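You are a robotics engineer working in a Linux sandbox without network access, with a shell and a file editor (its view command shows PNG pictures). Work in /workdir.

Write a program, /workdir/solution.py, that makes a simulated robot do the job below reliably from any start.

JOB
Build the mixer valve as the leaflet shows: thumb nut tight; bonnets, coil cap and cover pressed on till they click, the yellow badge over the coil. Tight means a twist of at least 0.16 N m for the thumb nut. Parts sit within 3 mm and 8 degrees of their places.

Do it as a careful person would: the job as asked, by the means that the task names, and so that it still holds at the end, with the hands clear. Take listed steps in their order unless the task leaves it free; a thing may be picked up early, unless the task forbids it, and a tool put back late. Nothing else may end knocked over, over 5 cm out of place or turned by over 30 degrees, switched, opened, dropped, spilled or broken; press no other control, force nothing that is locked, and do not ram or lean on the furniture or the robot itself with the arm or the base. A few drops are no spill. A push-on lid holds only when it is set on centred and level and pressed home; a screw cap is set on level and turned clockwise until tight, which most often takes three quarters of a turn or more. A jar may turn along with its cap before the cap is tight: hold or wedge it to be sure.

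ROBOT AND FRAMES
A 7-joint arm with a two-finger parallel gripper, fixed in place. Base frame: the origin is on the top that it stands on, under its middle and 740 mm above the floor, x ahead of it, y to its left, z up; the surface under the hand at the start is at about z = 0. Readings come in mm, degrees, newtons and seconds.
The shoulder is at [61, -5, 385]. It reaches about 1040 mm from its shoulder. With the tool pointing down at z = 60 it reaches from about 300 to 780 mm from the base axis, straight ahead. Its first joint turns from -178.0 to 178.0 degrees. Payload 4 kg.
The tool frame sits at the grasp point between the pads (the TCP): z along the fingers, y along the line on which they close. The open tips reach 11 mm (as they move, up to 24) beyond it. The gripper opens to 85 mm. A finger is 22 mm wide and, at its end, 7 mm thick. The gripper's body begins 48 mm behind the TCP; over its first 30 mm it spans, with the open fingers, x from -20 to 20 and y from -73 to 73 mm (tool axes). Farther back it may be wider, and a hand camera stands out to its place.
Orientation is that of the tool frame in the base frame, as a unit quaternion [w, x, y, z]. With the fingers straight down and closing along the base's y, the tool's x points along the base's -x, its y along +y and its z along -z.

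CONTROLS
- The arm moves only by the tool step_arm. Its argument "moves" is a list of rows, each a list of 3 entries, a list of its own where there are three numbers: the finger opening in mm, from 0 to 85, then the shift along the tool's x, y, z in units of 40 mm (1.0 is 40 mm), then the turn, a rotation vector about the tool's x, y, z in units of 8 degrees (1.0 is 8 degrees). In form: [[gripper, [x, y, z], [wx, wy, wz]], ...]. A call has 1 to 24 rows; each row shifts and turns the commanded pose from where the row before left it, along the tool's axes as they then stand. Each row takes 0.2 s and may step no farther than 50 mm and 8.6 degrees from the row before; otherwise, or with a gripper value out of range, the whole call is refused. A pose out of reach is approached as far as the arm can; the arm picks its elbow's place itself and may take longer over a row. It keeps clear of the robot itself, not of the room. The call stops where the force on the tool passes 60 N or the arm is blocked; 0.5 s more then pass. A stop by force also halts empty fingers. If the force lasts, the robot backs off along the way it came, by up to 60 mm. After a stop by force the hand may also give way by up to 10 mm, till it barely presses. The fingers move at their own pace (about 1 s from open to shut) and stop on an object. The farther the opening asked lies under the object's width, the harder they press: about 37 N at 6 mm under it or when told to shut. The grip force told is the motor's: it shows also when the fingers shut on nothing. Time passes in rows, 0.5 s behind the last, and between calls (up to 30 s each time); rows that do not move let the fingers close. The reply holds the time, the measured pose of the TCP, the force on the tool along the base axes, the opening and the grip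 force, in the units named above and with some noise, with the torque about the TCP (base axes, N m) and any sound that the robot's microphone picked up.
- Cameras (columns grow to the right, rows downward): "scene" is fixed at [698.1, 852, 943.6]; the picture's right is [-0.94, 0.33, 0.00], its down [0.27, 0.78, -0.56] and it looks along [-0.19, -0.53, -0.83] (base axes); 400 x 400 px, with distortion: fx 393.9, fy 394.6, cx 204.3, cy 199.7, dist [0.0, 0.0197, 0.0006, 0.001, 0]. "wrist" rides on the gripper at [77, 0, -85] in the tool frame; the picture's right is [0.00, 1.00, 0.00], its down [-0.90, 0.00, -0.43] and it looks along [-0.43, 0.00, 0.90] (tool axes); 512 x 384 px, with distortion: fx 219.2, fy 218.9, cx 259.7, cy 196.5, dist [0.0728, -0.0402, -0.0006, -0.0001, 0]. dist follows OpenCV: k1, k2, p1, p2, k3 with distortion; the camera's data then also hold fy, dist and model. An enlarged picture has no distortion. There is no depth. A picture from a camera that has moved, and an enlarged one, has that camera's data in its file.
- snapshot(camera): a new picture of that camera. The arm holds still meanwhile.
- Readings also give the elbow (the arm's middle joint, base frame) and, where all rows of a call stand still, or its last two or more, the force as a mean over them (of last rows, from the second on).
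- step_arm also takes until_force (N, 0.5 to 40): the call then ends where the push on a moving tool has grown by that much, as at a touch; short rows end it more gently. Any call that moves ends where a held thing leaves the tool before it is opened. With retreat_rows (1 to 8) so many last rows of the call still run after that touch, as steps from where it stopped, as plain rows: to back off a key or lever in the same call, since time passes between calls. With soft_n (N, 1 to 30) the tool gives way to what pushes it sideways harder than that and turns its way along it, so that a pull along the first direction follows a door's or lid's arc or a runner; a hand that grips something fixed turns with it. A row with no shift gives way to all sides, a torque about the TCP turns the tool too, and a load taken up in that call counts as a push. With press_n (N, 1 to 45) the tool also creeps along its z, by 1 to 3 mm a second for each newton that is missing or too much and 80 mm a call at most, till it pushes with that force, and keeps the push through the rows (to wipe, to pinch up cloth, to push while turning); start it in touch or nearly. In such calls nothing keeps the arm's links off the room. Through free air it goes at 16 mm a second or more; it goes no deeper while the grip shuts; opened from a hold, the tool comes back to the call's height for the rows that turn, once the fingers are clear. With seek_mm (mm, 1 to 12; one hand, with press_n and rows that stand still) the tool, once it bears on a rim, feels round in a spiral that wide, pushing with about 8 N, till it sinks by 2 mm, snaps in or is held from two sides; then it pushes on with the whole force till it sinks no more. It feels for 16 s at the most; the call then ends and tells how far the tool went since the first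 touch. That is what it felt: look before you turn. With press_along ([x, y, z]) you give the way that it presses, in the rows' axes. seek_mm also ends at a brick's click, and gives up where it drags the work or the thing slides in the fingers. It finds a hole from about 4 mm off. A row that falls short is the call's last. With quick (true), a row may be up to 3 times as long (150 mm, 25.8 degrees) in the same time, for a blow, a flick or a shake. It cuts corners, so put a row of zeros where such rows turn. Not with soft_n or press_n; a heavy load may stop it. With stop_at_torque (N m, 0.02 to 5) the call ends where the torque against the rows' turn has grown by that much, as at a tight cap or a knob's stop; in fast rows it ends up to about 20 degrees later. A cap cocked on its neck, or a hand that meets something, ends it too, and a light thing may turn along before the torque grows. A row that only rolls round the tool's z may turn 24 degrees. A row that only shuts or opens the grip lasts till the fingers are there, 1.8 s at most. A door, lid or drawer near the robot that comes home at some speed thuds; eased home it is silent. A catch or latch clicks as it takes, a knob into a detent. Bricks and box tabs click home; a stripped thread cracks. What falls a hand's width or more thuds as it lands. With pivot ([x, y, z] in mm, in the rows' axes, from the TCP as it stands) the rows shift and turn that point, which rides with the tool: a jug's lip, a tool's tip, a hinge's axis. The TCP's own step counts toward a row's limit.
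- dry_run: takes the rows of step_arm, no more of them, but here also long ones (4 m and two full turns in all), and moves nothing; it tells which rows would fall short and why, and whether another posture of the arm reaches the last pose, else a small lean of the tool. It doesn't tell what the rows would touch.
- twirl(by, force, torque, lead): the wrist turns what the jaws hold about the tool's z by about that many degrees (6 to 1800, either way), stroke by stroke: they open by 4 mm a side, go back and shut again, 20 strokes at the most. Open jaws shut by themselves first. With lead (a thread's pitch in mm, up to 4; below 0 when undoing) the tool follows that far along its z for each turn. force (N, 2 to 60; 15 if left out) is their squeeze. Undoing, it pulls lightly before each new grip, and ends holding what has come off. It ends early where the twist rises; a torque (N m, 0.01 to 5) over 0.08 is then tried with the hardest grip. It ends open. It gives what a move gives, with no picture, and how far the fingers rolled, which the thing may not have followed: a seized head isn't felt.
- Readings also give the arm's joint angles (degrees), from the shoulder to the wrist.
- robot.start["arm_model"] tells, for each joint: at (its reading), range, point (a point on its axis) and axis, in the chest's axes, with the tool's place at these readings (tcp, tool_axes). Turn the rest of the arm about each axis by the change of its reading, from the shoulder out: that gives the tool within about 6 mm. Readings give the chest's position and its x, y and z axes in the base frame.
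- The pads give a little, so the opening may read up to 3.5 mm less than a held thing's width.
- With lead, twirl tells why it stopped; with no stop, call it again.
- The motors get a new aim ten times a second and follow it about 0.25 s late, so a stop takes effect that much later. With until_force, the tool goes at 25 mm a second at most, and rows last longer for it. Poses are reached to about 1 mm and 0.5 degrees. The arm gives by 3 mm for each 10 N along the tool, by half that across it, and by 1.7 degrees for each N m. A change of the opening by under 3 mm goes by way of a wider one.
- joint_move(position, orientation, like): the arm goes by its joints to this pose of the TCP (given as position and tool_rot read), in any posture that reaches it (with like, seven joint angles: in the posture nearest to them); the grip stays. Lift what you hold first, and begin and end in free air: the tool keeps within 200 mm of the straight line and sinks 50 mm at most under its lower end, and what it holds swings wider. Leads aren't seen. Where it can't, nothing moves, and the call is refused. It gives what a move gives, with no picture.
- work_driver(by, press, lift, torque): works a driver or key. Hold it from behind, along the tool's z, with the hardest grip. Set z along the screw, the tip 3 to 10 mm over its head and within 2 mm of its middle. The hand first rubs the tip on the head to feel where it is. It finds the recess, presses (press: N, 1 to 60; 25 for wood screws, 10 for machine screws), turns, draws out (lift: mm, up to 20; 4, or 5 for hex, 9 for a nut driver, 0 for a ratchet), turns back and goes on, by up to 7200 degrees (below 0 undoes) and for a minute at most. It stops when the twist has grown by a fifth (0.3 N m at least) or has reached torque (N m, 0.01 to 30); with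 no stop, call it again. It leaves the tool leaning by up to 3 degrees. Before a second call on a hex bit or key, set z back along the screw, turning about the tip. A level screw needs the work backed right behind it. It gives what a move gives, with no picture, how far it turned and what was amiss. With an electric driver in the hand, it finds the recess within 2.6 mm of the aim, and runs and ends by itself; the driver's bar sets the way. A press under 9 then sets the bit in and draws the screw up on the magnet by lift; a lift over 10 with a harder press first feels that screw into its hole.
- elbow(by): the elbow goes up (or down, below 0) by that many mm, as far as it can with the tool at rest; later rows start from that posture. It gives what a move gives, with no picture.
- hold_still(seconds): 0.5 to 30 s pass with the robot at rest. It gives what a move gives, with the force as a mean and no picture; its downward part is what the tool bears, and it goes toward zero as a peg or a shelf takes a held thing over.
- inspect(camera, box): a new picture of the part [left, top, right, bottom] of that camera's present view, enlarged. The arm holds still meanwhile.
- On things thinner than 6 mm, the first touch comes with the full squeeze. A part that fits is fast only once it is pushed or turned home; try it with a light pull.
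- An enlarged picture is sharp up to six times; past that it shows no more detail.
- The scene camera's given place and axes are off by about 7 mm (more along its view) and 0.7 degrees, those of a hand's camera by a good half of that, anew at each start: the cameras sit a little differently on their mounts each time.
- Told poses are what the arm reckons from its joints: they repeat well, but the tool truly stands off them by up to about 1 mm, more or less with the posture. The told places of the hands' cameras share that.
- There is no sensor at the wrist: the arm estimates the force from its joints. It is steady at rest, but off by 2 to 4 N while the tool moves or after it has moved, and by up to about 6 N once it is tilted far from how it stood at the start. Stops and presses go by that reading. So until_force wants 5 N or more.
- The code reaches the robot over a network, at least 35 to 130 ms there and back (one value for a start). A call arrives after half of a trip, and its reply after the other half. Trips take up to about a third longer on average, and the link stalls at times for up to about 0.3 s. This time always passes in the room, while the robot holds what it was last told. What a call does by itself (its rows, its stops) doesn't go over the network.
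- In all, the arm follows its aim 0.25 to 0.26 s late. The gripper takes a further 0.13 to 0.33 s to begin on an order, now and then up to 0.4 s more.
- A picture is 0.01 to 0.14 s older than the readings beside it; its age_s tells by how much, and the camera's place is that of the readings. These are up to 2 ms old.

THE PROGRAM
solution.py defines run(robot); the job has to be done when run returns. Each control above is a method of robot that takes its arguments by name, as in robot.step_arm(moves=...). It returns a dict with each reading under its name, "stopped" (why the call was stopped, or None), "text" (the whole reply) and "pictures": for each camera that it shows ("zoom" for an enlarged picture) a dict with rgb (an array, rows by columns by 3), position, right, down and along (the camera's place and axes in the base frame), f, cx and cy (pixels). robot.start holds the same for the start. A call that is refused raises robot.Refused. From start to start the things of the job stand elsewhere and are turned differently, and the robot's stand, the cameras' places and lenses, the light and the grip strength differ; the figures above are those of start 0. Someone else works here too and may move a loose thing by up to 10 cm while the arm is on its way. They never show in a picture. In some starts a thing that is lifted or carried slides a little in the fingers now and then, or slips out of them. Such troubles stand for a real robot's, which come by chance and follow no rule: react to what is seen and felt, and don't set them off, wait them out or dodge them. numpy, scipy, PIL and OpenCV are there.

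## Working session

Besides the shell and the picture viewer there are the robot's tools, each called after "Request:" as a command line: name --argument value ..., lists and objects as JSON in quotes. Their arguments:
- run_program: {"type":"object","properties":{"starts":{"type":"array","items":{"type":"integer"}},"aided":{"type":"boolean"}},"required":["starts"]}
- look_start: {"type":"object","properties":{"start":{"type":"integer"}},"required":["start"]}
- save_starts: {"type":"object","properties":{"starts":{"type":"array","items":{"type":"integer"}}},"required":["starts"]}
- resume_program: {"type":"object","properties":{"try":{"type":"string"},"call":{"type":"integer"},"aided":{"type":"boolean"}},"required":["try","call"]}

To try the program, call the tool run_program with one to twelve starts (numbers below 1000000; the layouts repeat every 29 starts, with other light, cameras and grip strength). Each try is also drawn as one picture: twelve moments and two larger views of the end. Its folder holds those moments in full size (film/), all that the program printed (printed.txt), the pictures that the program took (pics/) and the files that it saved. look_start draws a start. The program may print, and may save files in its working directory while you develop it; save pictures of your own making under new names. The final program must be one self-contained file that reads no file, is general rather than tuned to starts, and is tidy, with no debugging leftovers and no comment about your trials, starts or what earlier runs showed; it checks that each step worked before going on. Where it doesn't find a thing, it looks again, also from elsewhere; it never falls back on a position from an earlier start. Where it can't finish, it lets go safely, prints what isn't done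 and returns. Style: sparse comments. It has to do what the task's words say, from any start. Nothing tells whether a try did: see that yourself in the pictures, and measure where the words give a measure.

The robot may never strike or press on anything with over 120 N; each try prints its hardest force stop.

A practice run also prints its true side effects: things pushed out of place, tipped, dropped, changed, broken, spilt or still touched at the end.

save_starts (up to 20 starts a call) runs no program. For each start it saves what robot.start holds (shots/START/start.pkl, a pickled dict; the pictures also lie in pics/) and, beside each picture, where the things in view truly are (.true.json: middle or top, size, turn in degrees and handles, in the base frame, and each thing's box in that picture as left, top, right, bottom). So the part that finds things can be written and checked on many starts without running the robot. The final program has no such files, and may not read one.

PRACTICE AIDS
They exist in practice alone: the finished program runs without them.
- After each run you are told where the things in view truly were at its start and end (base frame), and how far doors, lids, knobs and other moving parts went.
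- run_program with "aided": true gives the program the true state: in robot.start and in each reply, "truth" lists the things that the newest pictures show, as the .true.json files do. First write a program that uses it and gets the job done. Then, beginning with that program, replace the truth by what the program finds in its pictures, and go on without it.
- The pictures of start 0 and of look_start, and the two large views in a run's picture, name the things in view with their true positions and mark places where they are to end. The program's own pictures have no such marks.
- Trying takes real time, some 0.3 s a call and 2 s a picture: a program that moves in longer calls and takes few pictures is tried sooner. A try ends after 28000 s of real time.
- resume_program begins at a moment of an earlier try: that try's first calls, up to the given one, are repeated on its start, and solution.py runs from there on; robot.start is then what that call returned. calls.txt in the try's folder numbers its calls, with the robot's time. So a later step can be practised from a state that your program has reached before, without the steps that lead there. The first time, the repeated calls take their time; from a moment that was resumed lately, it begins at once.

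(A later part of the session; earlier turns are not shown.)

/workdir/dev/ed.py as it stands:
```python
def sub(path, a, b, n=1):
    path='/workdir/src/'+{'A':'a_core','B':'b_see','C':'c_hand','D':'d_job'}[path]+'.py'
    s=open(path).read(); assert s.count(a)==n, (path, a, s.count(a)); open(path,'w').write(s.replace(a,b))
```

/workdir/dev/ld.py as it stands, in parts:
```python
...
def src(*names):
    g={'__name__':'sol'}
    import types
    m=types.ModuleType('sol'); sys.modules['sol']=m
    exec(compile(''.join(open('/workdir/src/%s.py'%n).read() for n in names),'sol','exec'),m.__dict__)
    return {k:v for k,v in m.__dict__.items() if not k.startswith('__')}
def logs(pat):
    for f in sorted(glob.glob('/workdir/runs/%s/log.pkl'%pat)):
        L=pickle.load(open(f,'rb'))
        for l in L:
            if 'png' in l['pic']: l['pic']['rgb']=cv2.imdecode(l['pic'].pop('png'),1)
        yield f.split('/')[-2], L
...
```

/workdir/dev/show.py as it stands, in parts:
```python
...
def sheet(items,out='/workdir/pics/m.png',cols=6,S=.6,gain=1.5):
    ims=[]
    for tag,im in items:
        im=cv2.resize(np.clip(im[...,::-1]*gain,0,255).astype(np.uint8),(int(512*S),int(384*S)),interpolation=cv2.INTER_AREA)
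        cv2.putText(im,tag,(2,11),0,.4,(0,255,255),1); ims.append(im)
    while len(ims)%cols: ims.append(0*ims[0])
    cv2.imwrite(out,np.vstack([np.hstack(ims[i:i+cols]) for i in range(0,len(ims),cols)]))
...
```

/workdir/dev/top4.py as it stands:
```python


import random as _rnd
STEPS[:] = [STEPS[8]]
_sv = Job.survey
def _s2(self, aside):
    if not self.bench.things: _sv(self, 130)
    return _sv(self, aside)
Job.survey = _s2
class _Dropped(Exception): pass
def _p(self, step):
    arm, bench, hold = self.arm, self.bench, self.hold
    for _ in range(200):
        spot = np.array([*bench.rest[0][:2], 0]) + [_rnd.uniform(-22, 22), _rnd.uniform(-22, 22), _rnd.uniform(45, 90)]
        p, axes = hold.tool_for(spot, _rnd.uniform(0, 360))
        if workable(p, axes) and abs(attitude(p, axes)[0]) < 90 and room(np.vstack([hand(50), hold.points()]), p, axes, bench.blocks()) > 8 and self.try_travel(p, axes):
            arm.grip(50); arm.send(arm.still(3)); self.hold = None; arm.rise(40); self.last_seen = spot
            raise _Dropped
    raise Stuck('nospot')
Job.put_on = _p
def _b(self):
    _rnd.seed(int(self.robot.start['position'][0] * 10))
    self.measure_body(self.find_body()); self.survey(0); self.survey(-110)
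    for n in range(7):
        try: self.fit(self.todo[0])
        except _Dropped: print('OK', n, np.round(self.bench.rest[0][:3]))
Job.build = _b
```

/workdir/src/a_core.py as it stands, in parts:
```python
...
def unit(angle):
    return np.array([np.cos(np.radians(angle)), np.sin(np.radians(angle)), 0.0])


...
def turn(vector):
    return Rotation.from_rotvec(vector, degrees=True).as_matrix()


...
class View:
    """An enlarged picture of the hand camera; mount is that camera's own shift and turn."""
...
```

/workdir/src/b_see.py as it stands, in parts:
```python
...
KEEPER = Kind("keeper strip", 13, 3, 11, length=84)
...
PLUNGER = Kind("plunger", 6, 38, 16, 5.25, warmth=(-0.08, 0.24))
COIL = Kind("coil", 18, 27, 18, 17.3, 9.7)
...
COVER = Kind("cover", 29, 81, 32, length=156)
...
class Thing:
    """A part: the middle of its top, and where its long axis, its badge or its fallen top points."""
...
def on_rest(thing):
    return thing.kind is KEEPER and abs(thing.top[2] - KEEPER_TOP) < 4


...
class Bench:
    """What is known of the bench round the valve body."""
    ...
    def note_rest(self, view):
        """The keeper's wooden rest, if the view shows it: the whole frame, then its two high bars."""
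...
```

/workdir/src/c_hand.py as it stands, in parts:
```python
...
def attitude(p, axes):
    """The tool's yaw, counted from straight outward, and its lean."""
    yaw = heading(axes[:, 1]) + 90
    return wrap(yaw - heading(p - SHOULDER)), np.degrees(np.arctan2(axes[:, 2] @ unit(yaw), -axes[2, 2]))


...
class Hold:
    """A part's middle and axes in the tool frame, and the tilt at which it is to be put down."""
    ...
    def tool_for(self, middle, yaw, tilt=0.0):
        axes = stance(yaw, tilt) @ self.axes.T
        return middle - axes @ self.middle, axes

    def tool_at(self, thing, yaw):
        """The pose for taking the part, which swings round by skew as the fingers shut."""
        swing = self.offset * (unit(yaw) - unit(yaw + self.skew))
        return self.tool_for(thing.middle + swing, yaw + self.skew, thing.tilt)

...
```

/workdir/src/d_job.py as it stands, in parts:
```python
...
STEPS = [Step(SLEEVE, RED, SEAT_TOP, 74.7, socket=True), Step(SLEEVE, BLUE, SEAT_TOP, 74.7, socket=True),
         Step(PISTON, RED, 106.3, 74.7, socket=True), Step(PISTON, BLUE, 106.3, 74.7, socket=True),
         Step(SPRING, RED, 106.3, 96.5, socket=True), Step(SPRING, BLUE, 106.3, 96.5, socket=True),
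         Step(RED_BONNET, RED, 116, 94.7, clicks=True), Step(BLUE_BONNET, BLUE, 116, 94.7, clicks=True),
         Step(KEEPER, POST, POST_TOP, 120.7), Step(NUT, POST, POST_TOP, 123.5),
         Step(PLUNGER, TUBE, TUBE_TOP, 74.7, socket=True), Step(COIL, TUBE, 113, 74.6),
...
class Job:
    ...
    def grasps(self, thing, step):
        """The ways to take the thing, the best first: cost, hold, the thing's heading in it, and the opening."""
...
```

```bash
cd /workdir && cat dev/dbg.py dev/show.py dev/ld.py dev/pp.py
```

```text
import pickle as _pk, sys as _sys, traceback as _tb
np.set_printoptions(suppress=True, precision=1, linewidth=200)
LOG = []
def _picture(self, box):
    r = self.arm.listen(self.robot.inspect(camera="wrist", box=[int(v) for v in box]))
    f = _sys._getframe(1); names = []
    while f and len(names) < 3:
        if f.f_code.co_name not in ('look', 'look_down', 'w', 'g', '<listcomp>', '<lambda>', '<genexpr>'): names.append(f.f_code.co_name)
        f = f.f_back
    pic = dict(r['pictures']['zoom']); pic['png'] = cv2.imencode('.jpg', pic.pop('rgb'), [1, 98, cv2.IMWRITE_JPEG_SAMPLING_FACTOR, cv2.IMWRITE_JPEG_SAMPLING_FACTOR_444])[1]
    h = self.hold; b = self.bench
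    LOG.append(dict(tag=self.todo[0].kind.name + ' ' + '<'.join(names[:2]), step=14 - len(self.todo), pic=pic, p=self.arm.p, R=self.arm.axes, w=self.arm.width,
                    truth=r.get('truth'), mount=self.mount, t=self.arm.reply['time'], hold=h and (h.kind.name, h.middle, h.axes),
                    body=b and (b.origin, b.yaw, b.tint), blocks=b and b.blocks()))
    return View(r["pictures"]["zoom"], self.mount)
Job.picture = _picture
def _short(v):
    if isinstance(v, Thing): return '<%s %s yaw %.0f tilt %.0f s %.2f>' % (v.kind.name, v.middle, v.yaw, v.tilt, v.score)
    if isinstance(v, (Step, Hold)): return v.kind.name
    if isinstance(v, Kind): return v.name
    if isinstance(v, (View, Job, Arm)): return ''
    if isinstance(v, float): return '%.1f' % v
    return str(v)[:70]
def _trace(cls, name):
    f = getattr(cls, name)
    def w(self, *a, **k):
        arm = getattr(self, 'arm', self); out = 'EXC'
        try:
            out = f(self, *a, **k); return out
        finally:
            h = getattr(self, 'hold', None)
            print('#%d p%d t%.0f' % (arm.robot._n, len(LOG), arm.reply['time']), name, *map(_short, a), '->', '' if out is None or name == 'survey' else _short(out), '|', arm.p, np.round(attitude(arm.p, arm.axes)),
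                  'w', arm.width, 'foot %.1f' % self.foot() if h else '', arm.heard, 'J', np.round(arm.reply['joint angles']).astype(int) if name in ('pick', 'set_down', 'regroup') else '', flush=True)
    setattr(cls, name, w)
for _n in 'survey identify pick set_down sink put_on push_top sits regroup free_hand'.split(): _trace(Job, _n)
for _n in 'twirl press'.split(): _trace(Arm, _n)
_cg = Job.check_grip
def g(self):
    if _sys._getframe(1).f_code.co_name in ('pick', 'put_on'):
        self.look(self.arm.p + self.arm.axes @ self.hold.middle, 18 + max(self.hold.kind.radius, self.hold.kind.length / 2))
    _cg(self)
Job.check_grip = g
class _Spy:
    def __init__(s, robot): s._r = robot; s._f = open('spy.txt', 'w'); s._n = 0
    def __getattr__(s, name):
        x = getattr(s._r, name)
        if name in ('start', 'Refused'): return x
        def call(**kw):
            r = x(**kw); s._n += 1
            keep = [l for l in r['text'].splitlines() if not l.startswith(('chest', 'tool_rot', 'wrist_torque', 'truth')) and len(l) < 400]
            print(s._n, name, {k: (len(v) if k == 'moves' else v) for k, v in kw.items()}, ' | '.join(keep), file=s._f, flush=True)
            return r
        return call
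main = run
def run(robot):
    robot = _Spy(robot)
    out = open('out.txt', 'w'); so = _sys.stdout; _sys.stdout = out
    try: main(robot)
    except Exception: _tb.print_exc(file=out); print('FAILED', repr(_sys.exc_info()[1]), file=so)
    finally:
        _sys.stdout = so; out.close(); _pk.dump(LOG, open('log.pkl', 'wb'))
        print('\n'.join(l[:110] for l in open('out.txt').read().splitlines() if not l.startswith(('#', ' ')))[-900:])
import sys,pickle,cv2,numpy as np,re
def sheet(items,out='/workdir/pics/m.png',cols=6,S=.6,gain=1.5):
    ims=[]
    for tag,im in items:
        im=cv2.resize(np.clip(im[...,::-1]*gain,0,255).astype(np.uint8),(int(512*S),int(384*S)),interpolation=cv2.INTER_AREA)
        cv2.putText(im,tag,(2,11),0,.4,(0,255,255),1); ims.append(im)
    while len(ims)%cols: ims.append(0*ims[0])
    cv2.imwrite(out,np.vstack([np.hstack(ims[i:i+cols]) for i in range(0,len(ims),cols)]))
if __name__=='__main__':
    import glob
    from ld import logs
    L=next(logs(sys.argv[1]))[1]
    sel=sys.argv[2] if len(sys.argv)>2 else '.'
    if re.match(r'^[\d,\-]+$',sel):
        idx=[]
        for p in sel.split(','):
            q=p.split('-'); idx+=range(int(q[0]),min(len(L),int(q[-1])+1))
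    else: idx=[i for i,l in enumerate(L) if re.search(sel,l['tag'])]
    sheet([('%d %s'%(i,L[i]['tag']),L[i]['pic']['rgb']) for i in idx],cols=int(sys.argv[3]) if len(sys.argv)>3 else 6,S=float(sys.argv[4]) if len(sys.argv)>4 else .6)
import sys,pickle,glob,cv2,numpy as np,time
np.set_printoptions(suppress=True, precision=2, linewidth=220)
def src(*names):
    g={'__name__':'sol'}
    import types
    m=types.ModuleType('sol'); sys.modules['sol']=m
    exec(compile(''.join(open('/workdir/src/%s.py'%n).read() for n in names),'sol','exec'),m.__dict__)
    return {k:v for k,v in m.__dict__.items() if not k.startswith('__')}
def logs(pat):
    for f in sorted(glob.glob('/workdir/runs/%s/log.pkl'%pat)):
        L=pickle.load(open(f,'rb'))
        for l in L:
            if 'png' in l['pic']: l['pic']['rgb']=cv2.imdecode(l['pic'].pop('png'),1)
        yield f.split('/')[-2], L
NAME={'ceramic sleeve':'sleeve','flow piston':'piston','piston spring':'spring','solenoid plunger':'plunger','copper coil':'coil','valve cover':'cover'}
def nm(t): return NAME.get(t['name'],t['name'])
import cv2,os,show,sys
run,lo,hi=sys.argv[1],int(sys.argv[2]),int(sys.argv[3])
D='/workdir/runs/%s/pics/'%run
items=[(f[:3],cv2.imread(D+f)[...,::-1]) for f in sorted(os.listdir(D)) if f.endswith('zoom.png') and lo<=int(f[:3])<=hi]
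show.sheet(items[:24],cols=6,S=.55,gain=1.2); print(len(items))
```

```bash
cd /workdir/dev && python show.py 031_start80 66-77 4 0.8
```

```text
(no output)
```

View /workdir/pics/m.png

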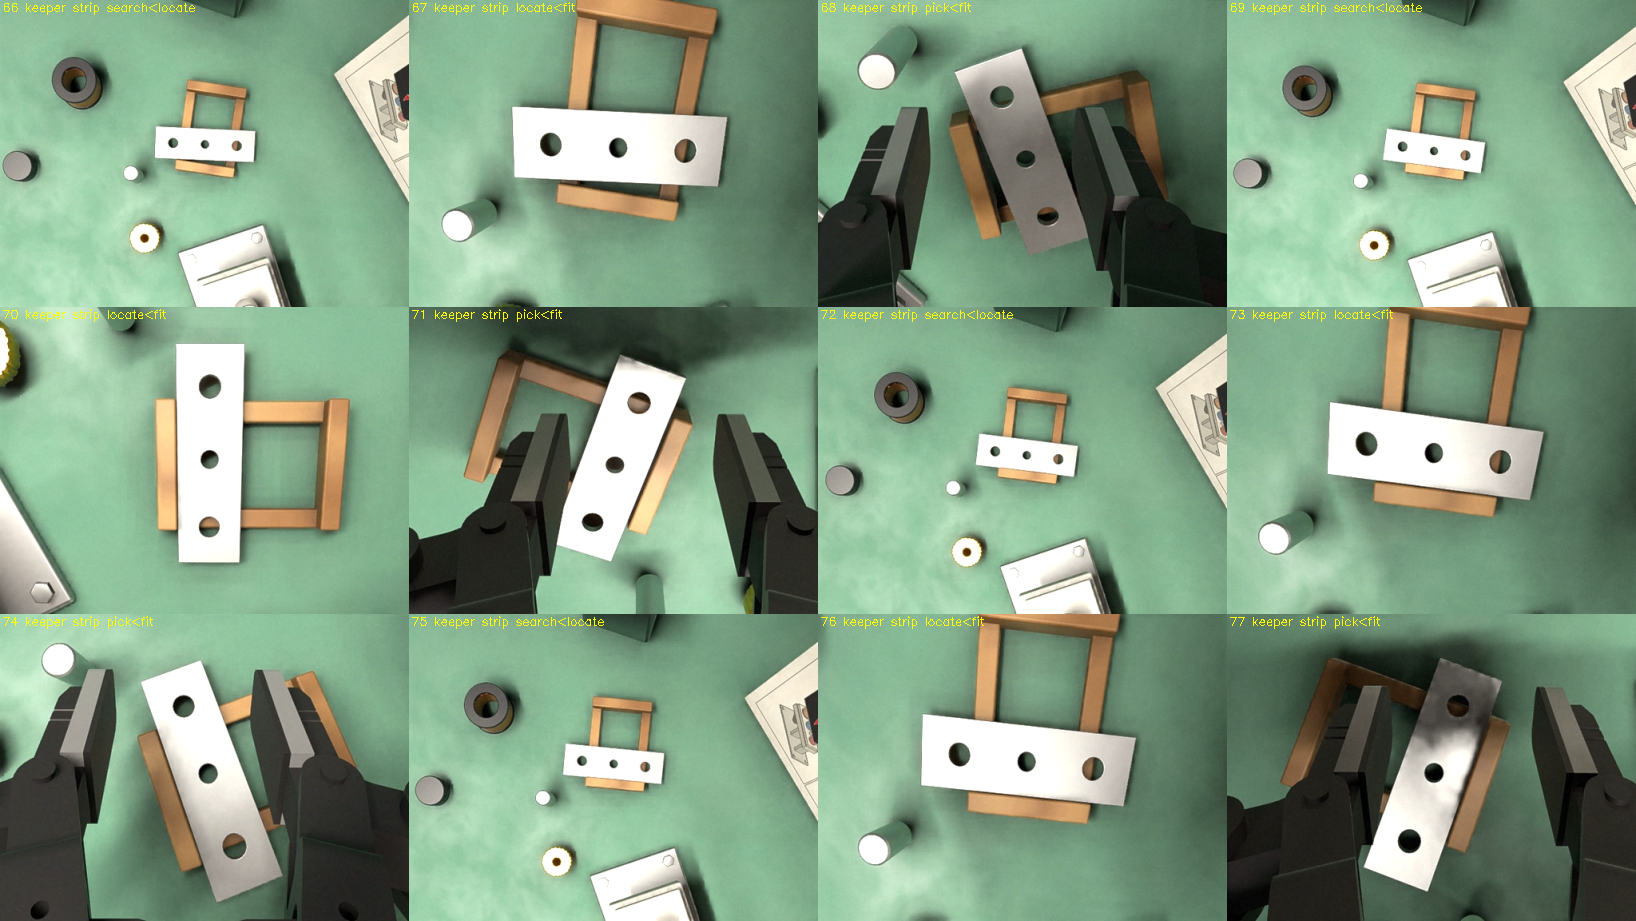

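```bash
cd /workdir/dev && grep -hE "pick|identify" ../runs/031_start67/out.txt ../runs/031_start72/out.txt | grep pick | cut -c1-150; python - <<'E'
from ed import sub
sub('C','''    skew: float = 0.0

''','''    skew: float = 0.0
    roll: float = 0.0

''')
sub('C','''        """The pose for taking the part, which swings round by skew as the fingers shut."""
        swing = self.offset * (unit(yaw) - unit(yaw + self.skew))
        return self.tool_for(thing.middle + swing, yaw + self.skew, thing.tilt)
''','''        """The pose for taking the part, which swings by skew and rolls by roll as the fingers shut."""
        swing, roll = self.offset * (unit(yaw) - unit(yaw + self.skew)), turn(self.roll * unit(yaw))
        p, axes = self.tool_for(swing, yaw + self.skew, thing.tilt)
        return thing.middle + roll @ p, roll @ axes
''')
sub('C','''    offsets = (0, -7, 7, -20, 20, -30, 30) if kind is KEEPER else (0, -20, 20, -40, 40, -55, 55) if kind.length else [0]
    skews = {KEEPER: [0] if on_rest(thing) else (0, 20, -20), COVER: (0, 12, -12, 22, -22)}.get(kind, [0])
    for flip, offset, skew, lean in product((0, 180)[:1 + bool(kind.length)], offsets, skews,
                                            (0, 10, -10, 20, -20, 30, -30, 40, 50)):
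''','''    offsets, slants = [20, 40, 55] * bool(kind.length), [(12, 0), (22, 0)] * (kind is COVER)
    if kind is KEEPER:
        offsets = [7, 20, 30] if on_rest(thing) else [7, 20, 30, 39]
        slants = [] if on_rest(thing) else [(0, 4), (0, 8)] if thing.top[2] > 6 else [(20, 0)]
    for flip, offset, (skew, roll), lean in product(
            (0, 180)[:1 + bool(kind.length)], [0] + [k * offset for offset in offsets for k in (-1, 1)],
            [(0, 0)] + [(k * skew, k * roll) for skew, roll in slants for k in (1, -1)],
            (0, 10, -10, 20, -20, 30, -30, 40, 50)):
''')
sub('C','''            yield abs(lean) / 10 + abs(offset) / 15 + abs(skew) / 6, Hold(kind, middle, axes.T, 0, offset, skew)
''','''            cost = abs(lean) / 10 + abs(offset) / 15 + abs(skew) / 6 + abs(roll) / 2
            yield cost, Hold(kind, middle, axes.T, 0, offset, skew, roll)
''')
sub('D','''hold.tilt or hold.skew or abs(hold.offset) > (25 if kind is COVER else 8)
                or steepness <''','''hold.tilt or hold.skew or hold.roll
                or abs(hold.offset) > (25 if kind is COVER else 8)
                or steepness <''')
sub('D','''        if not hold.skew:
            hold.middle''','''        if not (hold.skew or hold.roll):
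            hold.middle''')
E
cat > t21.py <<'E'
from ld import *
globals().update(src('a_core','b_see','c_hand','d_job'))
r,L=next(logs('031_start80')); l=L[67]
j=Job.__new__(Job); j.failed_grips=[]; j.bench=b=Bench(*l['body']); b.leaflet=[list(x) for x in l['blocks'] if x[3]==214]
b.note_rest(View(l['pic'],l['mount'])); print(np.array(b.rest))
b.things=[Thing(PLUNGER,np.array([662,361,38.]))]
def show(t,step):
    w=j.grasps(t,step)
    print(t.top,len(w),[(float(round(c,1)),h.offset,h.skew,h.roll,round(attitude(*h.tool_at(t,y))[1]),o) for c,h,y,o in w[:5]])
show(Thing(KEEPER,np.array([712.2,319.9,9]),114),STEPS[8])
show(Thing(KEEPER,np.array([734.6,278.9,7.3]),118),STEPS[8])
b.rest=[]
show(Thing(KEEPER,np.array([760,300,3.]),22),STEPS[8])
show(Thing(KEEPER,np.array([740,280,3.]),112),STEPS[8])
show(Thing(KEEPER,np.array([728,318,17.]),30),STEPS[8])
show(Thing(KEEPER,np.array([689,206,17.]),61),STEPS[8])
show(Thing(COVER,np.array([890,382,81.]),-172),STEPS[13])
show(Thing(COIL,np.array([708,435,27.]),0),STEPS[11])
E
python t21.py
```

```text
#83 p37 t142 pick <keeper strip [689.1 207.   15.3] yaw 61 tilt 0 s 0.99> keeper strip ->  | [704.1 233.6  68.2] [41.  0.] w 25.8 foot 43.4  J [19 72 
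#100 p40 t166 pick <keeper strip [609.7 349.4   1.5] yaw -150 tilt 0 s 1.00> keeper strip ->  | [609.9 349.4  50.6] [-3.  0.] w 25.8 foot 26.2  J [33 
#119 p43 t196 pick <keeper strip [694.6 212.3   7.4] yaw -19 tilt 0 s 1.00> keeper strip -> EXC | [688.4 215.3  38.1] [-37.   0.] w 0.0   J [ 21  72  
#135 p46 t222 pick <keeper strip [695.4 212.6   7.2] yaw -19 tilt 0 s 1.00> keeper strip -> EXC | [699.6 211.8  39.2] [-37. -10.] w 0.0   J [ 15  83  
#152 p49 t245 pick <keeper strip [696.6 212.6   7.3] yaw -18 tilt 0 s 1.00> keeper strip -> EXC | [686.3 216.2  39.1] [-37.  10.] w 0.0   J [ 21  66  
#168 p52 t271 pick <keeper strip [697.7 214.6   7.2] yaw -18 tilt 0 s 1.00> keeper strip -> EXC | [698.  214.7  37.7] [-36.  -0.] w 0.0   J [ 14  74 -
#184 p55 t297 pick <keeper strip [698.7 216.1   7.1] yaw -16 tilt 0 s 1.00> keeper strip -> EXC | [730.7 209.3  37.9] [-53.   0.] w 0.0   J [ 14  78 -
#201 p58 t321 pick <keeper strip [702.1 217.6   7.3] yaw -15 tilt 0 s 1.00> keeper strip -> EXC | [708.4 215.5  37.9] [-34.  -0.] w 0.0   J [ 12  76 -
#217 p61 t345 pick <keeper strip [703.7 217.5   7.5] yaw 165 tilt 0 s 1.00> keeper strip -> EXC | [696.1 219.6  40.3] [-34.  20.] w 0.0   J [ 22  65  
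#234 p65 t370 pick <keeper strip [703.3 217.9   7.3] yaw -15 tilt 0 s 1.00> keeper strip ->  | [678.7 225.7  57.2] [-15. -10.] w 26.5 foot 35.5  J [ 1
#251 p68 t394 pick <keeper strip [583.5 376.1   1.5] yaw -153 tilt 0 s 0.99> keeper strip ->  | [583.8 375.6  50.9] [-8.  0.] w 25.8 foot 26.4  J [ 23
#271 p72 t425 pick <keeper strip [693.7 214.5  15.2] yaw 86 tilt 0 s 1.00> keeper strip ->  | [693.3 201.5  57.9] [69. 30.] w 25.8 foot 39.4  J [-18  
#292 p76 t457 pick <keeper strip [700.  223.6  15.4] yaw 85 tilt 0 s 1.00> keeper strip ->  | [698.6 204.1  58.4] [68. 30.] w 25.8 foot 39.9  J [  0  
#317 p80 t496 pick <keeper strip [715.9 184.8   7.4] yaw 13 tilt 0 s 0.99> keeper strip ->  | [744.9 192.1  54.8] [-2.  0.] w 25.8 foot 35.1  J [16 79
#334 p83 t519 pick <keeper strip [608.5 348.    1.5] yaw 30 tilt 0 s 0.99> keeper strip ->  | [608.5 347.3  51.3] [-2.  0.] w 25.8 foot 26.8  J [31 68
#354 p87 t549 pick <keeper strip [690.2 188.7  15.3] yaw 78 tilt 0 s 0.99> keeper strip ->  | [688.2 180.6  59.1] [62. 20.] w 25.8 foot 43.9  J [ -4  
#374 p91 t578 pick <keeper strip [703.9 197.7  15.4] yaw 78 tilt 0 s 0.99> keeper strip ->  | [701.2 186.8  59.8] [62. 10.] w 25.8 foot 41.9  J [  5  
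#82 p37 t137 pick <keeper strip [757.4 228.4  15. ] yaw -168 tilt 0 s 1.00> keeper strip ->  | [753.6 228.   59.4] [-6. 10.] w 26.0 foot 41.9  J [19 7
#104 p41 t164 pick <keeper strip [750.1 243.5   7.1] yaw 89 tilt 0 s 1.00> keeper strip ->  | [750.8 265.3  57.8] [68. 20.] w 26.0 foot 35.9  J [  8  
#121 p44 t187 pick <keeper strip [663.5 124.1   1.5] yaw 1 tilt 0 s 1.00> keeper strip ->  | [663.2 124.3  50.3] [-11.   0.] w 26.0 foot 26.9  J [ 18 
#142 p48 t214 pick <keeper strip [742.4 220.9  11.5] yaw 144 tilt 0 s 1.00> keeper strip ->  | [718.  238.8  56.5] [-56.  -0.] w 26.0 foot 40.0  J [ 2
#159 p51 t237 pick <keeper strip [665.8 127.6   1.5] yaw -120 tilt 0 s 1.00> keeper strip ->  | [665.7 127.4  50.9] [48.  0.] w 26.0 foot 27.2  J [12 
#180 p54 t265 pick <keeper strip [751.4 226.5   6.9] yaw 89 tilt 0 s 1.00> keeper strip -> EXC | [744.5 178.8  40.7] [55. 50.] w 0.0   J [-20  83 -37 
#197 p57 t290 pick <keeper strip [751.2 226.4   7. ] yaw 89 tilt 0 s 1.00> keeper strip -> EXC | [746.5 182.3  50.2] [55. 40.] w 0.0 foot 29.2  J [-13
#215 p61 t322 pick <keeper strip [721.2 258.3   7.1] yaw -50 tilt 0 s 1.00> keeper strip -> EXC | [702.2 281.6  56. ] [86.  0.] w 0.4 foot 36.5  J [22
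#235 p65 t354 pick <keeper strip [713.2 250.3   7. ] yaw -70 tilt 0 s 1.00> keeper strip ->  | [703.  279.4  55.8] [67. -0.] w 26.0 foot 36.2  J [24 7
#252 p68 t378 pick <keeper strip [661.5 124.2   1.5] yaw -0 tilt 0 s 1.00> keeper strip ->  | [661.6 124.2  50.4] [-12.   0.] w 26.0 foot 26.8  J [ 20
#274 p72 t410 pick <keeper strip [716.5 255.4   7. ] yaw 109 tilt 0 s 1.00> keeper strip ->  | [706.4 284.   55.9] [65.  0.] w 26.0 foot 36.1  J [23 7
#291 p75 t434 pick <keeper strip [659.4 125.    1.5] yaw -0 tilt 0 s 0.99> keeper strip ->  | [659.7 124.6  50.7] [-12.   0.] w 26.0 foot 27.3  J [ 18
#314 p79 t469 pick <keeper strip [714.5 244.1   6.8] yaw -68 tilt 0 s 1.00> keeper strip ->  | [726.8 197.8  55.3] [76. 50.] w 26.8 foot 35.8  J [-18 
#336 p82 t506 pick <keeper strip [688.7 157.    1.5] yaw 67 tilt 0 s 0.99> keeper strip ->  | [689.  157.   50.6] [53.  0.] w 26.0 foot 27.0  J [ 10  
#357 p86 t535 pick <keeper strip [723.7 247.1  15.2] yaw -28 tilt 0 s 1.00> keeper strip ->  | [723.3 246.8  59.9] [-48.  -0.] w 25.6 foot 43.5  J [ 2
[[724.59 321.01  18.    37.    25.     0.    14.  ]
 [693.21 310.82  18.     4.    25.     0.    14.  ]
 [755.98 331.21  18.     4.    25.     0.    14.  ]]
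[712.2 319.9   9. ] 422 [(29.4, -39, 0, -4, -20, 42), (29.4, -39, 0, -4, 20, 42), (29.6, -39, 0, -4, -10, 42), (29.6, -39, 0, -4, 10, 42), (30.1, -39, 0, -4, 0, 42)]
[734.6 278.9   7.3] 394 [(18.7, -20, 0, -4, 0, 42), (19.0, -20, 0, -4, 0, 42), (19.4, -30, 0, -4, 0, 42), (19.6, -7, 0, -4, -10, 42), (19.6, -30, 0, -4, 0, 42)]
[760. 300.   3.] 90 [(1.0, 0, 0, 0, 10, 42), (1.5, 7, 0, 0, 10, 42), (1.5, -7, 0, 0, 10, 42), (2.0, 0, 0, 0, 10, 35), (2.0, 0, 0, 0, 20, 42)]
[740. 280.   3.] 132 [(19.5, 0, -20, 0, 10, 42), (19.5, 0, 20, 0, 10, 42), (20.0, 7, -20, 0, 10, 42), (20.0, -7, 20, 0, 10, 42), (20.0, -7, -20, 0, 10, 42)]
[728. 318.  17.] 74 [(1.1, 0, 0, 0, 10, 42), (1.5, 7, 0, 0, 10, 42), (1.5, -7, 0, 0, 10, 42), (2.1, 0, 0, 0, 10, 35), (2.1, 0, 0, 0, 20, 42)]
[689. 206.  17.] 94 [(24.5, 30, 0, 0, 0, 42), (25.5, 30, 0, 0, 0, 35), (25.5, -30, 0, 0, 0, 35), (27.5, -30, 0, 0, 50, 42), (27.6, -30, 0, 0, 50, 35)]
[890. 382.  81.] 92 [(18.3, 0, 0, 0, 40, 85), (19.3, 0, 0, 0, 40, 78), (19.3, 0, 0, 0, 50, 85), (19.6, 20, 0, 0, 40, 85), (20.0, 40, 0, 0, 30, 85)]
[708. 435.  27.] 72 [(2.0, 0, 0, 0, 20, 52), (2.3, 0, 0, 0, 20, 52), (2.3, 0, 0, 0, 20, 52), (2.5, 0, 0, 0, 20, 52), (2.5, 0, 0, 0, 20, 52)]
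```

```bash
cd /workdir && ./mk dev/dbg.py dev/top4.py
```

```text
(no output)
```

Request:
run_program --starts '[80,72,67,79]'

```text
start 80: the program ran to its end; ended at 343 s after 230 calls; force stops 0; side effects: none; picture: runs/032_start80/film.png
truly, at the start (base frame, mm): ceramic sleeve middle [606.0, 146.0, 16.0], turned -142.0 degrees; flow piston middle [341.0, 169.0, 11.0], turned -103.0 degrees; piston spring middle [454.0, 147.0, 10.0], turned -157.0 degrees; ceramic sleeve middle [484.0, 51.0, 16.0], turned -132.0 degrees; flow piston middle [391.0, 152.0, 11.0], turned -121.0 degrees; piston spring middle [471.0, -58.0, 10.0], turned -135.0 degrees; keeper strip middle [728.0, 318.0, 16.0], turned -150.0 degrees; solenoid plunger middle [662.0, 361.0, 19.0], turned -140.0 degrees; copper coil middle [708.0, 435.0, 14.0], turned -114.0 degrees; blue bonnet middle [285.0, 82.0, 16.0], turned -135.0 degrees; red bonnet middle [403.0, -45.0, 16.0], turned -162.0 degrees; thumb nut middle [618.0, 330.0, 8.0], turned -106.0 degrees; coil cap middle [625.0, 452.0, 8.0], turned -145.0 degrees; valve cover middle [890.0, 382.0, 41.0], turned -172.0 degrees; keeper rest middle [728.0, 318.0, 7.0], turned -150.0 degrees; leaflet middle [786.0, 19.0, 133.0], turned -121.0 degrees
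truly, at the end (base frame, mm): ceramic sleeve middle [606.0, 146.0, 16.0], turned -142.0 degrees; flow piston middle [341.0, 169.0, 11.0], turned -103.0 degrees; piston spring middle [454.0, 147.0, 10.0], turned -157.0 degrees; ceramic sleeve middle [484.0, 51.0, 16.0], turned -132.0 degrees; flow piston middle [391.0, 152.0, 11.0], turned -121.0 degrees; piston spring middle [471.0, -58.0, 10.0], turned -135.0 degrees; keeper strip middle [554.0, 375.0, 2.0], turned 30.0 degrees; solenoid plunger middle [662.0, 361.0, 19.0], turned -140.0 degrees; copper coil middle [708.0, 435.0, 14.0], turned -114.0 degrees; blue bonnet middle [285.0, 82.0, 16.0], turned -135.0 degrees; red bonnet middle [403.0, -45.0, 16.0], turned -162.0 degrees; thumb nut middle [618.0, 330.0, 8.0], turned -106.0 degrees; coil cap middle [625.0, 452.0, 8.0], turned -145.0 degrees; valve cover middle [890.0, 382.0, 41.0], turned -172.0 degrees; keeper rest middle [744.0, 336.0, 7.0], turned -129.0 degrees; leaflet middle [786.0, 19.0, 133.0], turned -121.0 degrees
OK 0 [728. 319.  30.]
OK 1 [730. 315.  30.]
OK 2 [732. 317.  46.]
keeper strip: it seems to have moved
OK 3 [730. 317.  44.]
Stopped: nospot. Not done: keeper strip

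start 72: the program ran to its end; ended at 446 s after 314 calls; force stops 0; side effects: none; picture: runs/032_start72/film.png
truly, at the start (base frame, mm): ceramic sleeve middle [434.0, 139.0, 16.0], turned -165.0 degrees; flow piston middle [412.0, 232.0, 11.0], turned -158.0 degrees; piston spring middle [433.0, -39.0, 10.0], turned -102.0 degrees; ceramic sleeve middle [507.0, 61.0, 16.0], turned -122.0 degrees; flow piston middle [538.0, 86.0, 11.0], turned -160.0 degrees; piston spring middle [505.0, -49.0, 10.0], turned -153.0 degrees; keeper strip middle [758.0, 227.0, 16.0], turned -168.0 degrees; solenoid plunger middle [627.0, 302.0, 19.0], turned -164.0 degrees; copper coil middle [648.0, 499.0, 14.0], turned -102.0 degrees; blue bonnet middle [479.0, -9.0, 16.0], turned -125.0 degrees; red bonnet middle [351.0, -59.0, 16.0], turned -103.0 degrees; thumb nut middle [672.0, 325.0, 8.0], turned -135.0 degrees; coil cap middle [723.0, 414.0, 8.0], turned -130.0 degrees; valve cover middle [834.0, 381.0, 41.0], turned -138.0 degrees
truly, at the end (base frame, mm): flow piston middle [412.0, 232.0, 11.0], turned -158.0 degrees; piston spring middle [433.0, -39.0, 10.0], turned -102.0 degrees; ceramic sleeve middle [507.0, 61.0, 16.0], turned -122.0 degrees; piston spring middle [505.0, -49.0, 10.0], turned -153.0 degrees; keeper strip middle [740.0, 242.0, 5.0], turned 12.0 degrees; solenoid plunger middle [627.0, 302.0, 19.0], turned -164.0 degrees; copper coil middle [648.0, 499.0, 14.0], turned -102.0 degrees; blue bonnet middle [479.0, -9.0, 16.0], turned -125.0 degrees; red bonnet middle [351.0, -59.0, 16.0], turned -103.0 degrees; thumb nut middle [672.0, 325.0, 8.0], turned -135.0 degrees; coil cap middle [723.0, 414.0, 8.0], turned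 -130.0 degrees; valve cover middle [834.0, 381.0, 41.0], turned -138.0 degrees; keeper rest middle [781.0, 265.0, 7.0], turned 115.0 degrees; leaflet middle [860.0, 96.0, 133.0], turned -133.0 degrees
OK 0 [758. 228.  12.]
OK 1 [757. 233.  10.]
OK 2 [750. 240. 176.]
OK 3 [750. 241. 176.]
OK 4 [750. 238. 176.]
keeper strip: the grip missed it
OK 5 [752. 258. 160.]
keeper strip: the grip missed it
OK 6 [752. 258. 160.]
The mixer valve is built.

start 67: the program ran to its end; ended at 368 s after 207 calls; force stops 0; side effects: none; picture: runs/032_start67/film.png
truly, at the start (base frame, mm): ceramic sleeve middle [434.0, 298.0, 16.0], turned -153.0 degrees; flow piston middle [370.0, 110.0, 11.0], turned -124.0 degrees; piston spring middle [392.0, 230.0, 10.0], turned -119.0 degrees; ceramic sleeve middle [637.0, 99.0, 16.0], turned -143.0 degrees; flow piston middle [518.0, -34.0, 11.0], turned -146.0 degrees; piston spring middle [451.0, -55.0, 10.0], turned -147.0 degrees; keeper strip middle [689.0, 206.0, 16.0], turned -119.0 degrees; solenoid plunger middle [747.0, 307.0, 19.0], turned -117.0 degrees; copper coil middle [649.0, 444.0, 14.0], turned -123.0 degrees; blue bonnet middle [310.0, 143.0, 16.0], turned -141.0 degrees; red bonnet middle [375.0, -82.0, 16.0], turned -104.0 degrees; thumb nut middle [504.0, 312.0, 8.0], turned -159.0 degrees; coil cap middle [587.0, 473.0, 8.0], turned -99.0 degrees; valve cover middle [904.0, 353.0, 41.0], turned -127.0 degrees
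truly, at the end (base frame, mm): ceramic sleeve middle [434.0, 298.0, 16.0], turned -153.0 degrees; flow piston middle [370.0, 110.0, 11.0], turned -124.0 degrees; piston spring middle [392.0, 230.0, 10.0], turned -119.0 degrees; ceramic sleeve middle [637.0, 99.0, 16.0], turned -143.0 degrees; flow piston middle [518.0, -34.0, 11.0], turned -146.0 degrees; piston spring middle [451.0, -55.0, 10.0], turned -147.0 degrees; keeper strip middle [659.0, 196.0, 7.0], turned -41.0 degrees; solenoid plunger middle [747.0, 307.0, 19.0], turned -117.0 degrees; copper coil middle [649.0, 444.0, 14.0], turned -123.0 degrees; blue bonnet middle [310.0, 143.0, 16.0], turned -141.0 degrees; red bonnet middle [375.0, -82.0, 16.0], turned -104.0 degrees; thumb nut middle [504.0, 312.0, 8.0], turned -159.0 degrees; coil cap middle [587.0, 473.0, 8.0], turned -99.0 degrees; valve cover middle [904.0, 353.0, 41.0], turned -127.0 degrees; keeper rest middle [691.0, 171.0, 7.0], turned -139.0 degrees; leaflet middle [810.0, 24.0, 133.0], turned -136.0 degrees
OK 0 [689. 207.  60.]
OK 1 [692. 207.  60.]
keeper strip: it is not where it was
keeper strip: it is not where it was
keeper strip: it is not where it was
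keeper strip: it is not where it was
keeper strip: it is not where it was
keeper strip: it is not where it was
keeper strip: it is not where it was
keeper strip: it is not where it was
keeper strip: it is not where it was
keeper strip: it is not where it was
Stopped: the keeper strip could not be fitted. Not done: keeper strip

start 79: the program ran to its end; ended at 413 s after 255 calls; force stops 0; side effects: none; picture: runs/032_start79/film.png
truly, at the start (base frame, mm): ceramic sleeve middle [431.0, 212.0, 16.0], turned -166.0 degrees; piston spring middle [340.0, 167.0, 10.0], turned -151.0 degrees; ceramic sleeve middle [511.0, 103.0, 16.0], turned -136.0 degrees; flow piston middle [366.0, 129.0, 11.0], turned -122.0 degrees; piston spring middle [387.0, 96.0, 10.0], turned -102.0 degrees; keeper strip middle [556.0, 303.0, 16.0], turned -129.0 degrees; solenoid plunger middle [643.0, 421.0, 19.0], turned -164.0 degrees; copper coil middle [589.0, 404.0, 14.0], turned -150.0 degrees; blue bonnet middle [321.0, 53.0, 16.0], turned -120.0 degrees; red bonnet middle [337.0, -20.0, 16.0], turned -146.0 degrees; thumb nut middle [701.0, 231.0, 8.0], turned -139.0 degrees; coil cap middle [721.0, 448.0, 8.0], turned -107.0 degrees; valve cover middle [882.0, 323.0, 41.0], turned -148.0 degrees
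truly, at the end (base frame, mm): ceramic sleeve middle [431.0, 212.0, 16.0], turned -166.0 degrees; flow piston middle [564.0, 112.0, 11.0], turned -157.0 degrees; piston spring middle [340.0, 167.0, 10.0], turned -151.0 degrees; ceramic sleeve middle [511.0, 103.0, 16.0], turned -136.0 degrees; flow piston middle [366.0, 129.0, 11.0], turned -122.0 degrees; piston spring middle [387.0, 96.0, 10.0], turned -102.0 degrees; keeper strip middle [640.0, 316.0, 13.0], turned -160.0 degrees; solenoid plunger middle [643.0, 421.0, 19.0], turned -164.0 degrees; copper coil middle [589.0, 404.0, 14.0], turned -150.0 degrees; blue bonnet middle [321.0, 53.0, 16.0], turned -120.0 degrees; red bonnet middle [337.0, -20.0, 16.0], turned -146.0 degrees; thumb nut middle [701.0, 231.0, 8.0], turned -139.0 degrees; coil cap middle [721.0, 448.0, 8.0], turned -107.0 degrees; valve cover middle [882.0, 323.0, 41.0], turned -148.0 degrees; keeper rest middle [536.0, 298.0, 7.0], turned -114.0 degrees; leaflet middle [724.0, 0.0, 133.0], turned -151.0 degrees
OK 0 [556. 302.  50.]
OK 1 [540. 305.  68.]
keeper strip: stopped in row 6: the held thing left the tool; the commanded pose is now the measured one
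keeper strip: the grip missed it
Stopped: no keeper strip is to be seen. Not done: keeper strip
```

```bash
cd /workdir/dev && grep -E "identify|pick|OK" ../runs/032_start67/out.txt | tail -n 16 | cut -c1-150;  grep -E "identify|pick|OK|set_down|free" ../runs/032_start79/out.txt | sed -n 1,24p | cut -c1-170; python - <<'E'
from ld import *; from show import sheet
L=next(logs('032_start67'))[1]; M=next(logs('032_start79'))[1]
print(len(L),len(M),[ (i,m['tag'][13:]) for i,m in enumerate(M) if i>34 and i<56])
sheet([('%d %s'%(i,L[i]['tag']),L[i]['pic']['rgb']) for i in range(len(L)-4,len(L))]+[('%d %s'%(i,M[i]['tag']),M[i]['pic']['rgb']) for i in range(42,50)],cols=4,S=.8)
E
```

```text
#90 p38 t157 identify keeper strip [609.5 347.7   1.5]  0.5 -> <keeper strip [611.2 348.6   1.5] yaw -150 tilt 0 s 1.00> | [545.7 311.2 105. ] [-3.  2
#99 p40 t166 pick <keeper strip [611.2 348.6   1.5] yaw -150 tilt 0 s 1.00> keeper strip ->  | [611.  348.6  49.9] [-2.  0.] w 25.8 foot 25.4  J [33 6
OK 0 [689. 207.  60.]
#110 p42 t188 identify keeper strip [697.7 227.8  15.5]  0.5 -> <keeper strip [697.4 227.9  12.8] yaw 138 tilt 0 s 1.00> | [679.6 244.9  95. ] [-64.  
#119 p44 t198 pick <keeper strip [697.4 227.9  12.8] yaw 138 tilt 0 s 1.00> keeper strip ->  | [697.8 227.9  57.5] [-61.   0.] w 24.8 foot 38.5  J [ 2
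OK 1 [692. 207.  60.]
#131 p46 t221 identify keeper strip [659.  197.1  15.5]  0.5 ->  | [600.8 246.5 161.4] [-65.  -0.] w 42.2   J 
#139 p48 t237 identify keeper strip [658.1 197.   15.5]  0.5 ->  | [598.8 246.5 161.4] [-65.  -0.] w 42.2   J 
#147 p50 t252 identify keeper strip [658.4 197.1  15.5]  0.5 ->  | [599.3 247.4 161.5] [-65.   0.] w 41.5   J 
#155 p52 t268 identify keeper strip [658.6 197.1  15.5]  0.5 ->  | [600.3 247.6 161.6] [-65.   0.] w 42.5   J 
#163 p54 t283 identify keeper strip [658.4 197.3  15.5]  0.5 ->  | [600.2 247.1 161.6] [-65.   0.] w 42.2   J 
#171 p56 t298 identify keeper strip [658.2 197.1  15.5]  0.5 ->  | [598.5 246.7 161.1] [-65.  -0.] w 42.5   J 
#179 p58 t314 identify keeper strip [658.7 196.8  15.5]  0.5 ->  | [599.7 245.5 161.4] [-65.  -0.] w 41.5   J 
#187 p60 t329 identify keeper strip [658.3 197.3  15.5]  0.5 ->  | [600.3 247.8 161.7] [-65.   0.] w 42.2   J 
#195 p62 t345 identify keeper strip [658.5 196.8  15.5]  0.5 ->  | [599.3 245.6 161.8] [-65.  -0.] w 42.2   J 
#203 p64 t361 identify keeper strip [658.3 197.   15.5]  0.5 ->  | [599.3 247.2 161.5] [-65.  -0.] w 42.5   J 
#74 p35 t132 identify keeper strip [555.8 302.3  15.5]  0.5 -> <keeper strip [556.5 301.8  15. ] yaw 51 tilt 0 s 0.99> | [510.2 244.4 118.5] [23.  3.] w 41.9   J 
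#83 p37 t142 pick <keeper strip [556.5 301.8  15. ] yaw 51 tilt 0 s 0.99> keeper strip ->  | [566.  313.9  58.3] [ 19. -20.] w 26.1 foot 39.8  J [36 77  3 38  3 84 16]
OK 0 [556. 302.  50.]
#95 p39 t160 identify keeper strip [553.2 309.   15.5]  0.5 -> <keeper strip [554.  308.8   7.2] yaw 166 tilt 0 s 0.99> | [481.9 326.9 117.8] [-52.   3.] w 42.2   J 
#104 p41 t170 pick <keeper strip [554.  308.8   7.2] yaw 166 tilt 0 s 0.99> keeper strip ->  | [580.2 302.2  57.5] [-44.  30.] w 26.1 foot 35.6  J [ 61  62  30  96  -2  1
#109 p41 t181 set_down keeper strip ->  | [483.1 397.2  66.7] [17. 30.] w 40.3   J [ 36  54  -1 108  46 -14 -25]
#112 p42 t184 identify keeper strip [470.3 374.1   1.5]  0.5 -> <keeper strip [470.4 373.5   1.5] yaw 60 tilt 0 s 0.99> | [433.2 311.  104.6] [20.  3.] w 42.2   J 
#121 p44 t192 pick <keeper strip [470.4 373.5   1.5] yaw 60 tilt 0 s 0.99> keeper strip ->  | [470.  372.8  50.3] [18.  0.] w 26.1 foot 26.6  J [ 27  63 -29  82  37  45  
OK 1 [540. 305.  68.]
#132 p46 t208 identify keeper strip [582.1 291.6  15.5]  0.5 -> <keeper strip [583.8 290.7   4.2] yaw -140 tilt 0 s 1.00> | [525.6 243.7 118.9] [13.  2.] w 41.9   J 
#141 p48 t219 pick <keeper strip [583.8 290.7   4.2] yaw -140 tilt 0 s 1.00> keeper strip ->  | [614.3 315.5  50.5] [30.  0.] w 26.4 foot 27.6  J [ 17  71 -31  59  35  58
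#143 p48 t221 set_down keeper strip -> EXC | [612.7 317.6 119.7] [30.  0.] w 0.0 foot 96.7  J [ 17  65 -32  59  32  64  13]
#145 p48 t224 free_hand keeper strip ->  | [613.9 314.9 149.9] [30.  0.] w 38.0   J 
#151 p50 t233 identify keeper strip [634.8 309.4  15.5]  0.5 -> <keeper strip [636.4 309.5   5.1] yaw 20 tilt 0 s 1.00> | [565.8 283.6 118.3] [-9.  2.] w 41.9   J 
#158 p51 t242 pick <keeper strip [636.4 309.5   5.1] yaw 20 tilt 0 s 1.00> keeper strip -> EXC | [649.9 314.6  36.1] [-8. -9.] w 9.6   J [ 24  85 -22  23  20  83 -12]
#160 p51 t246 free_hand keeper strip ->  | [647.3 313.1  90.4] [ -8. -10.] w 38.0   J 
#167 p53 t255 identify keeper strip [701.8 230.6  15. ]  0.5 ->  | [637.9 207.7 162. ] [-0.  6.] w 85.1   J 
#170 p54 t259 identify keeper strip [643.2 315.6   8. ]  0.5 ->  | [583.5 283.3 155.3] [-0.  6.] w 85.1   J 
#190 p63 t293 identify keeper strip [671.9 515.5   8. ]  0.5 ->  | [620.8 471.8 155.3] [-0.  6.] w 85.1   J 
#244 p88 t396 identify keeper strip [579.8 128.8   8. ]  0.5 ->  | [513.4 112.9 155.9] [-0.  6.] w 85.1   J 
#250 p90 t406 identify keeper strip [701.6 230.1  15. ]  0.4 ->  | [637.9 207.3 162.2] [0. 6.] w 85.1   J 
#253 p91 t410 identify keeper strip [642.4 315.1   8. ]  0.4 ->  | [582.8 282.9 155.9] [-0.  6.] w 85.1   J 
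64 91 [(35, 'pick<fit'), (36, 'pick<fit'), (37, 'search<locate'), (38, 'locate<fit'), (39, 'pick<fit'), (40, 'pick<fit'), (41, 'locate<fit'), (42, 'pick<fit'), (43, 'pick<fit'), (44, 'search<locate'), (45, 'locate<fit'), (46, 'pick<fit'), (47, 'pick<fit'), (48, 'search<locate'), (49, 'locate<fit'), (50, 'pick<fit'), (51, 'search<locate'), (52, 'search<locate'), (53, 'search<locate'), (54, 'survey<_s2'), (55, 'survey<_s2')]
```

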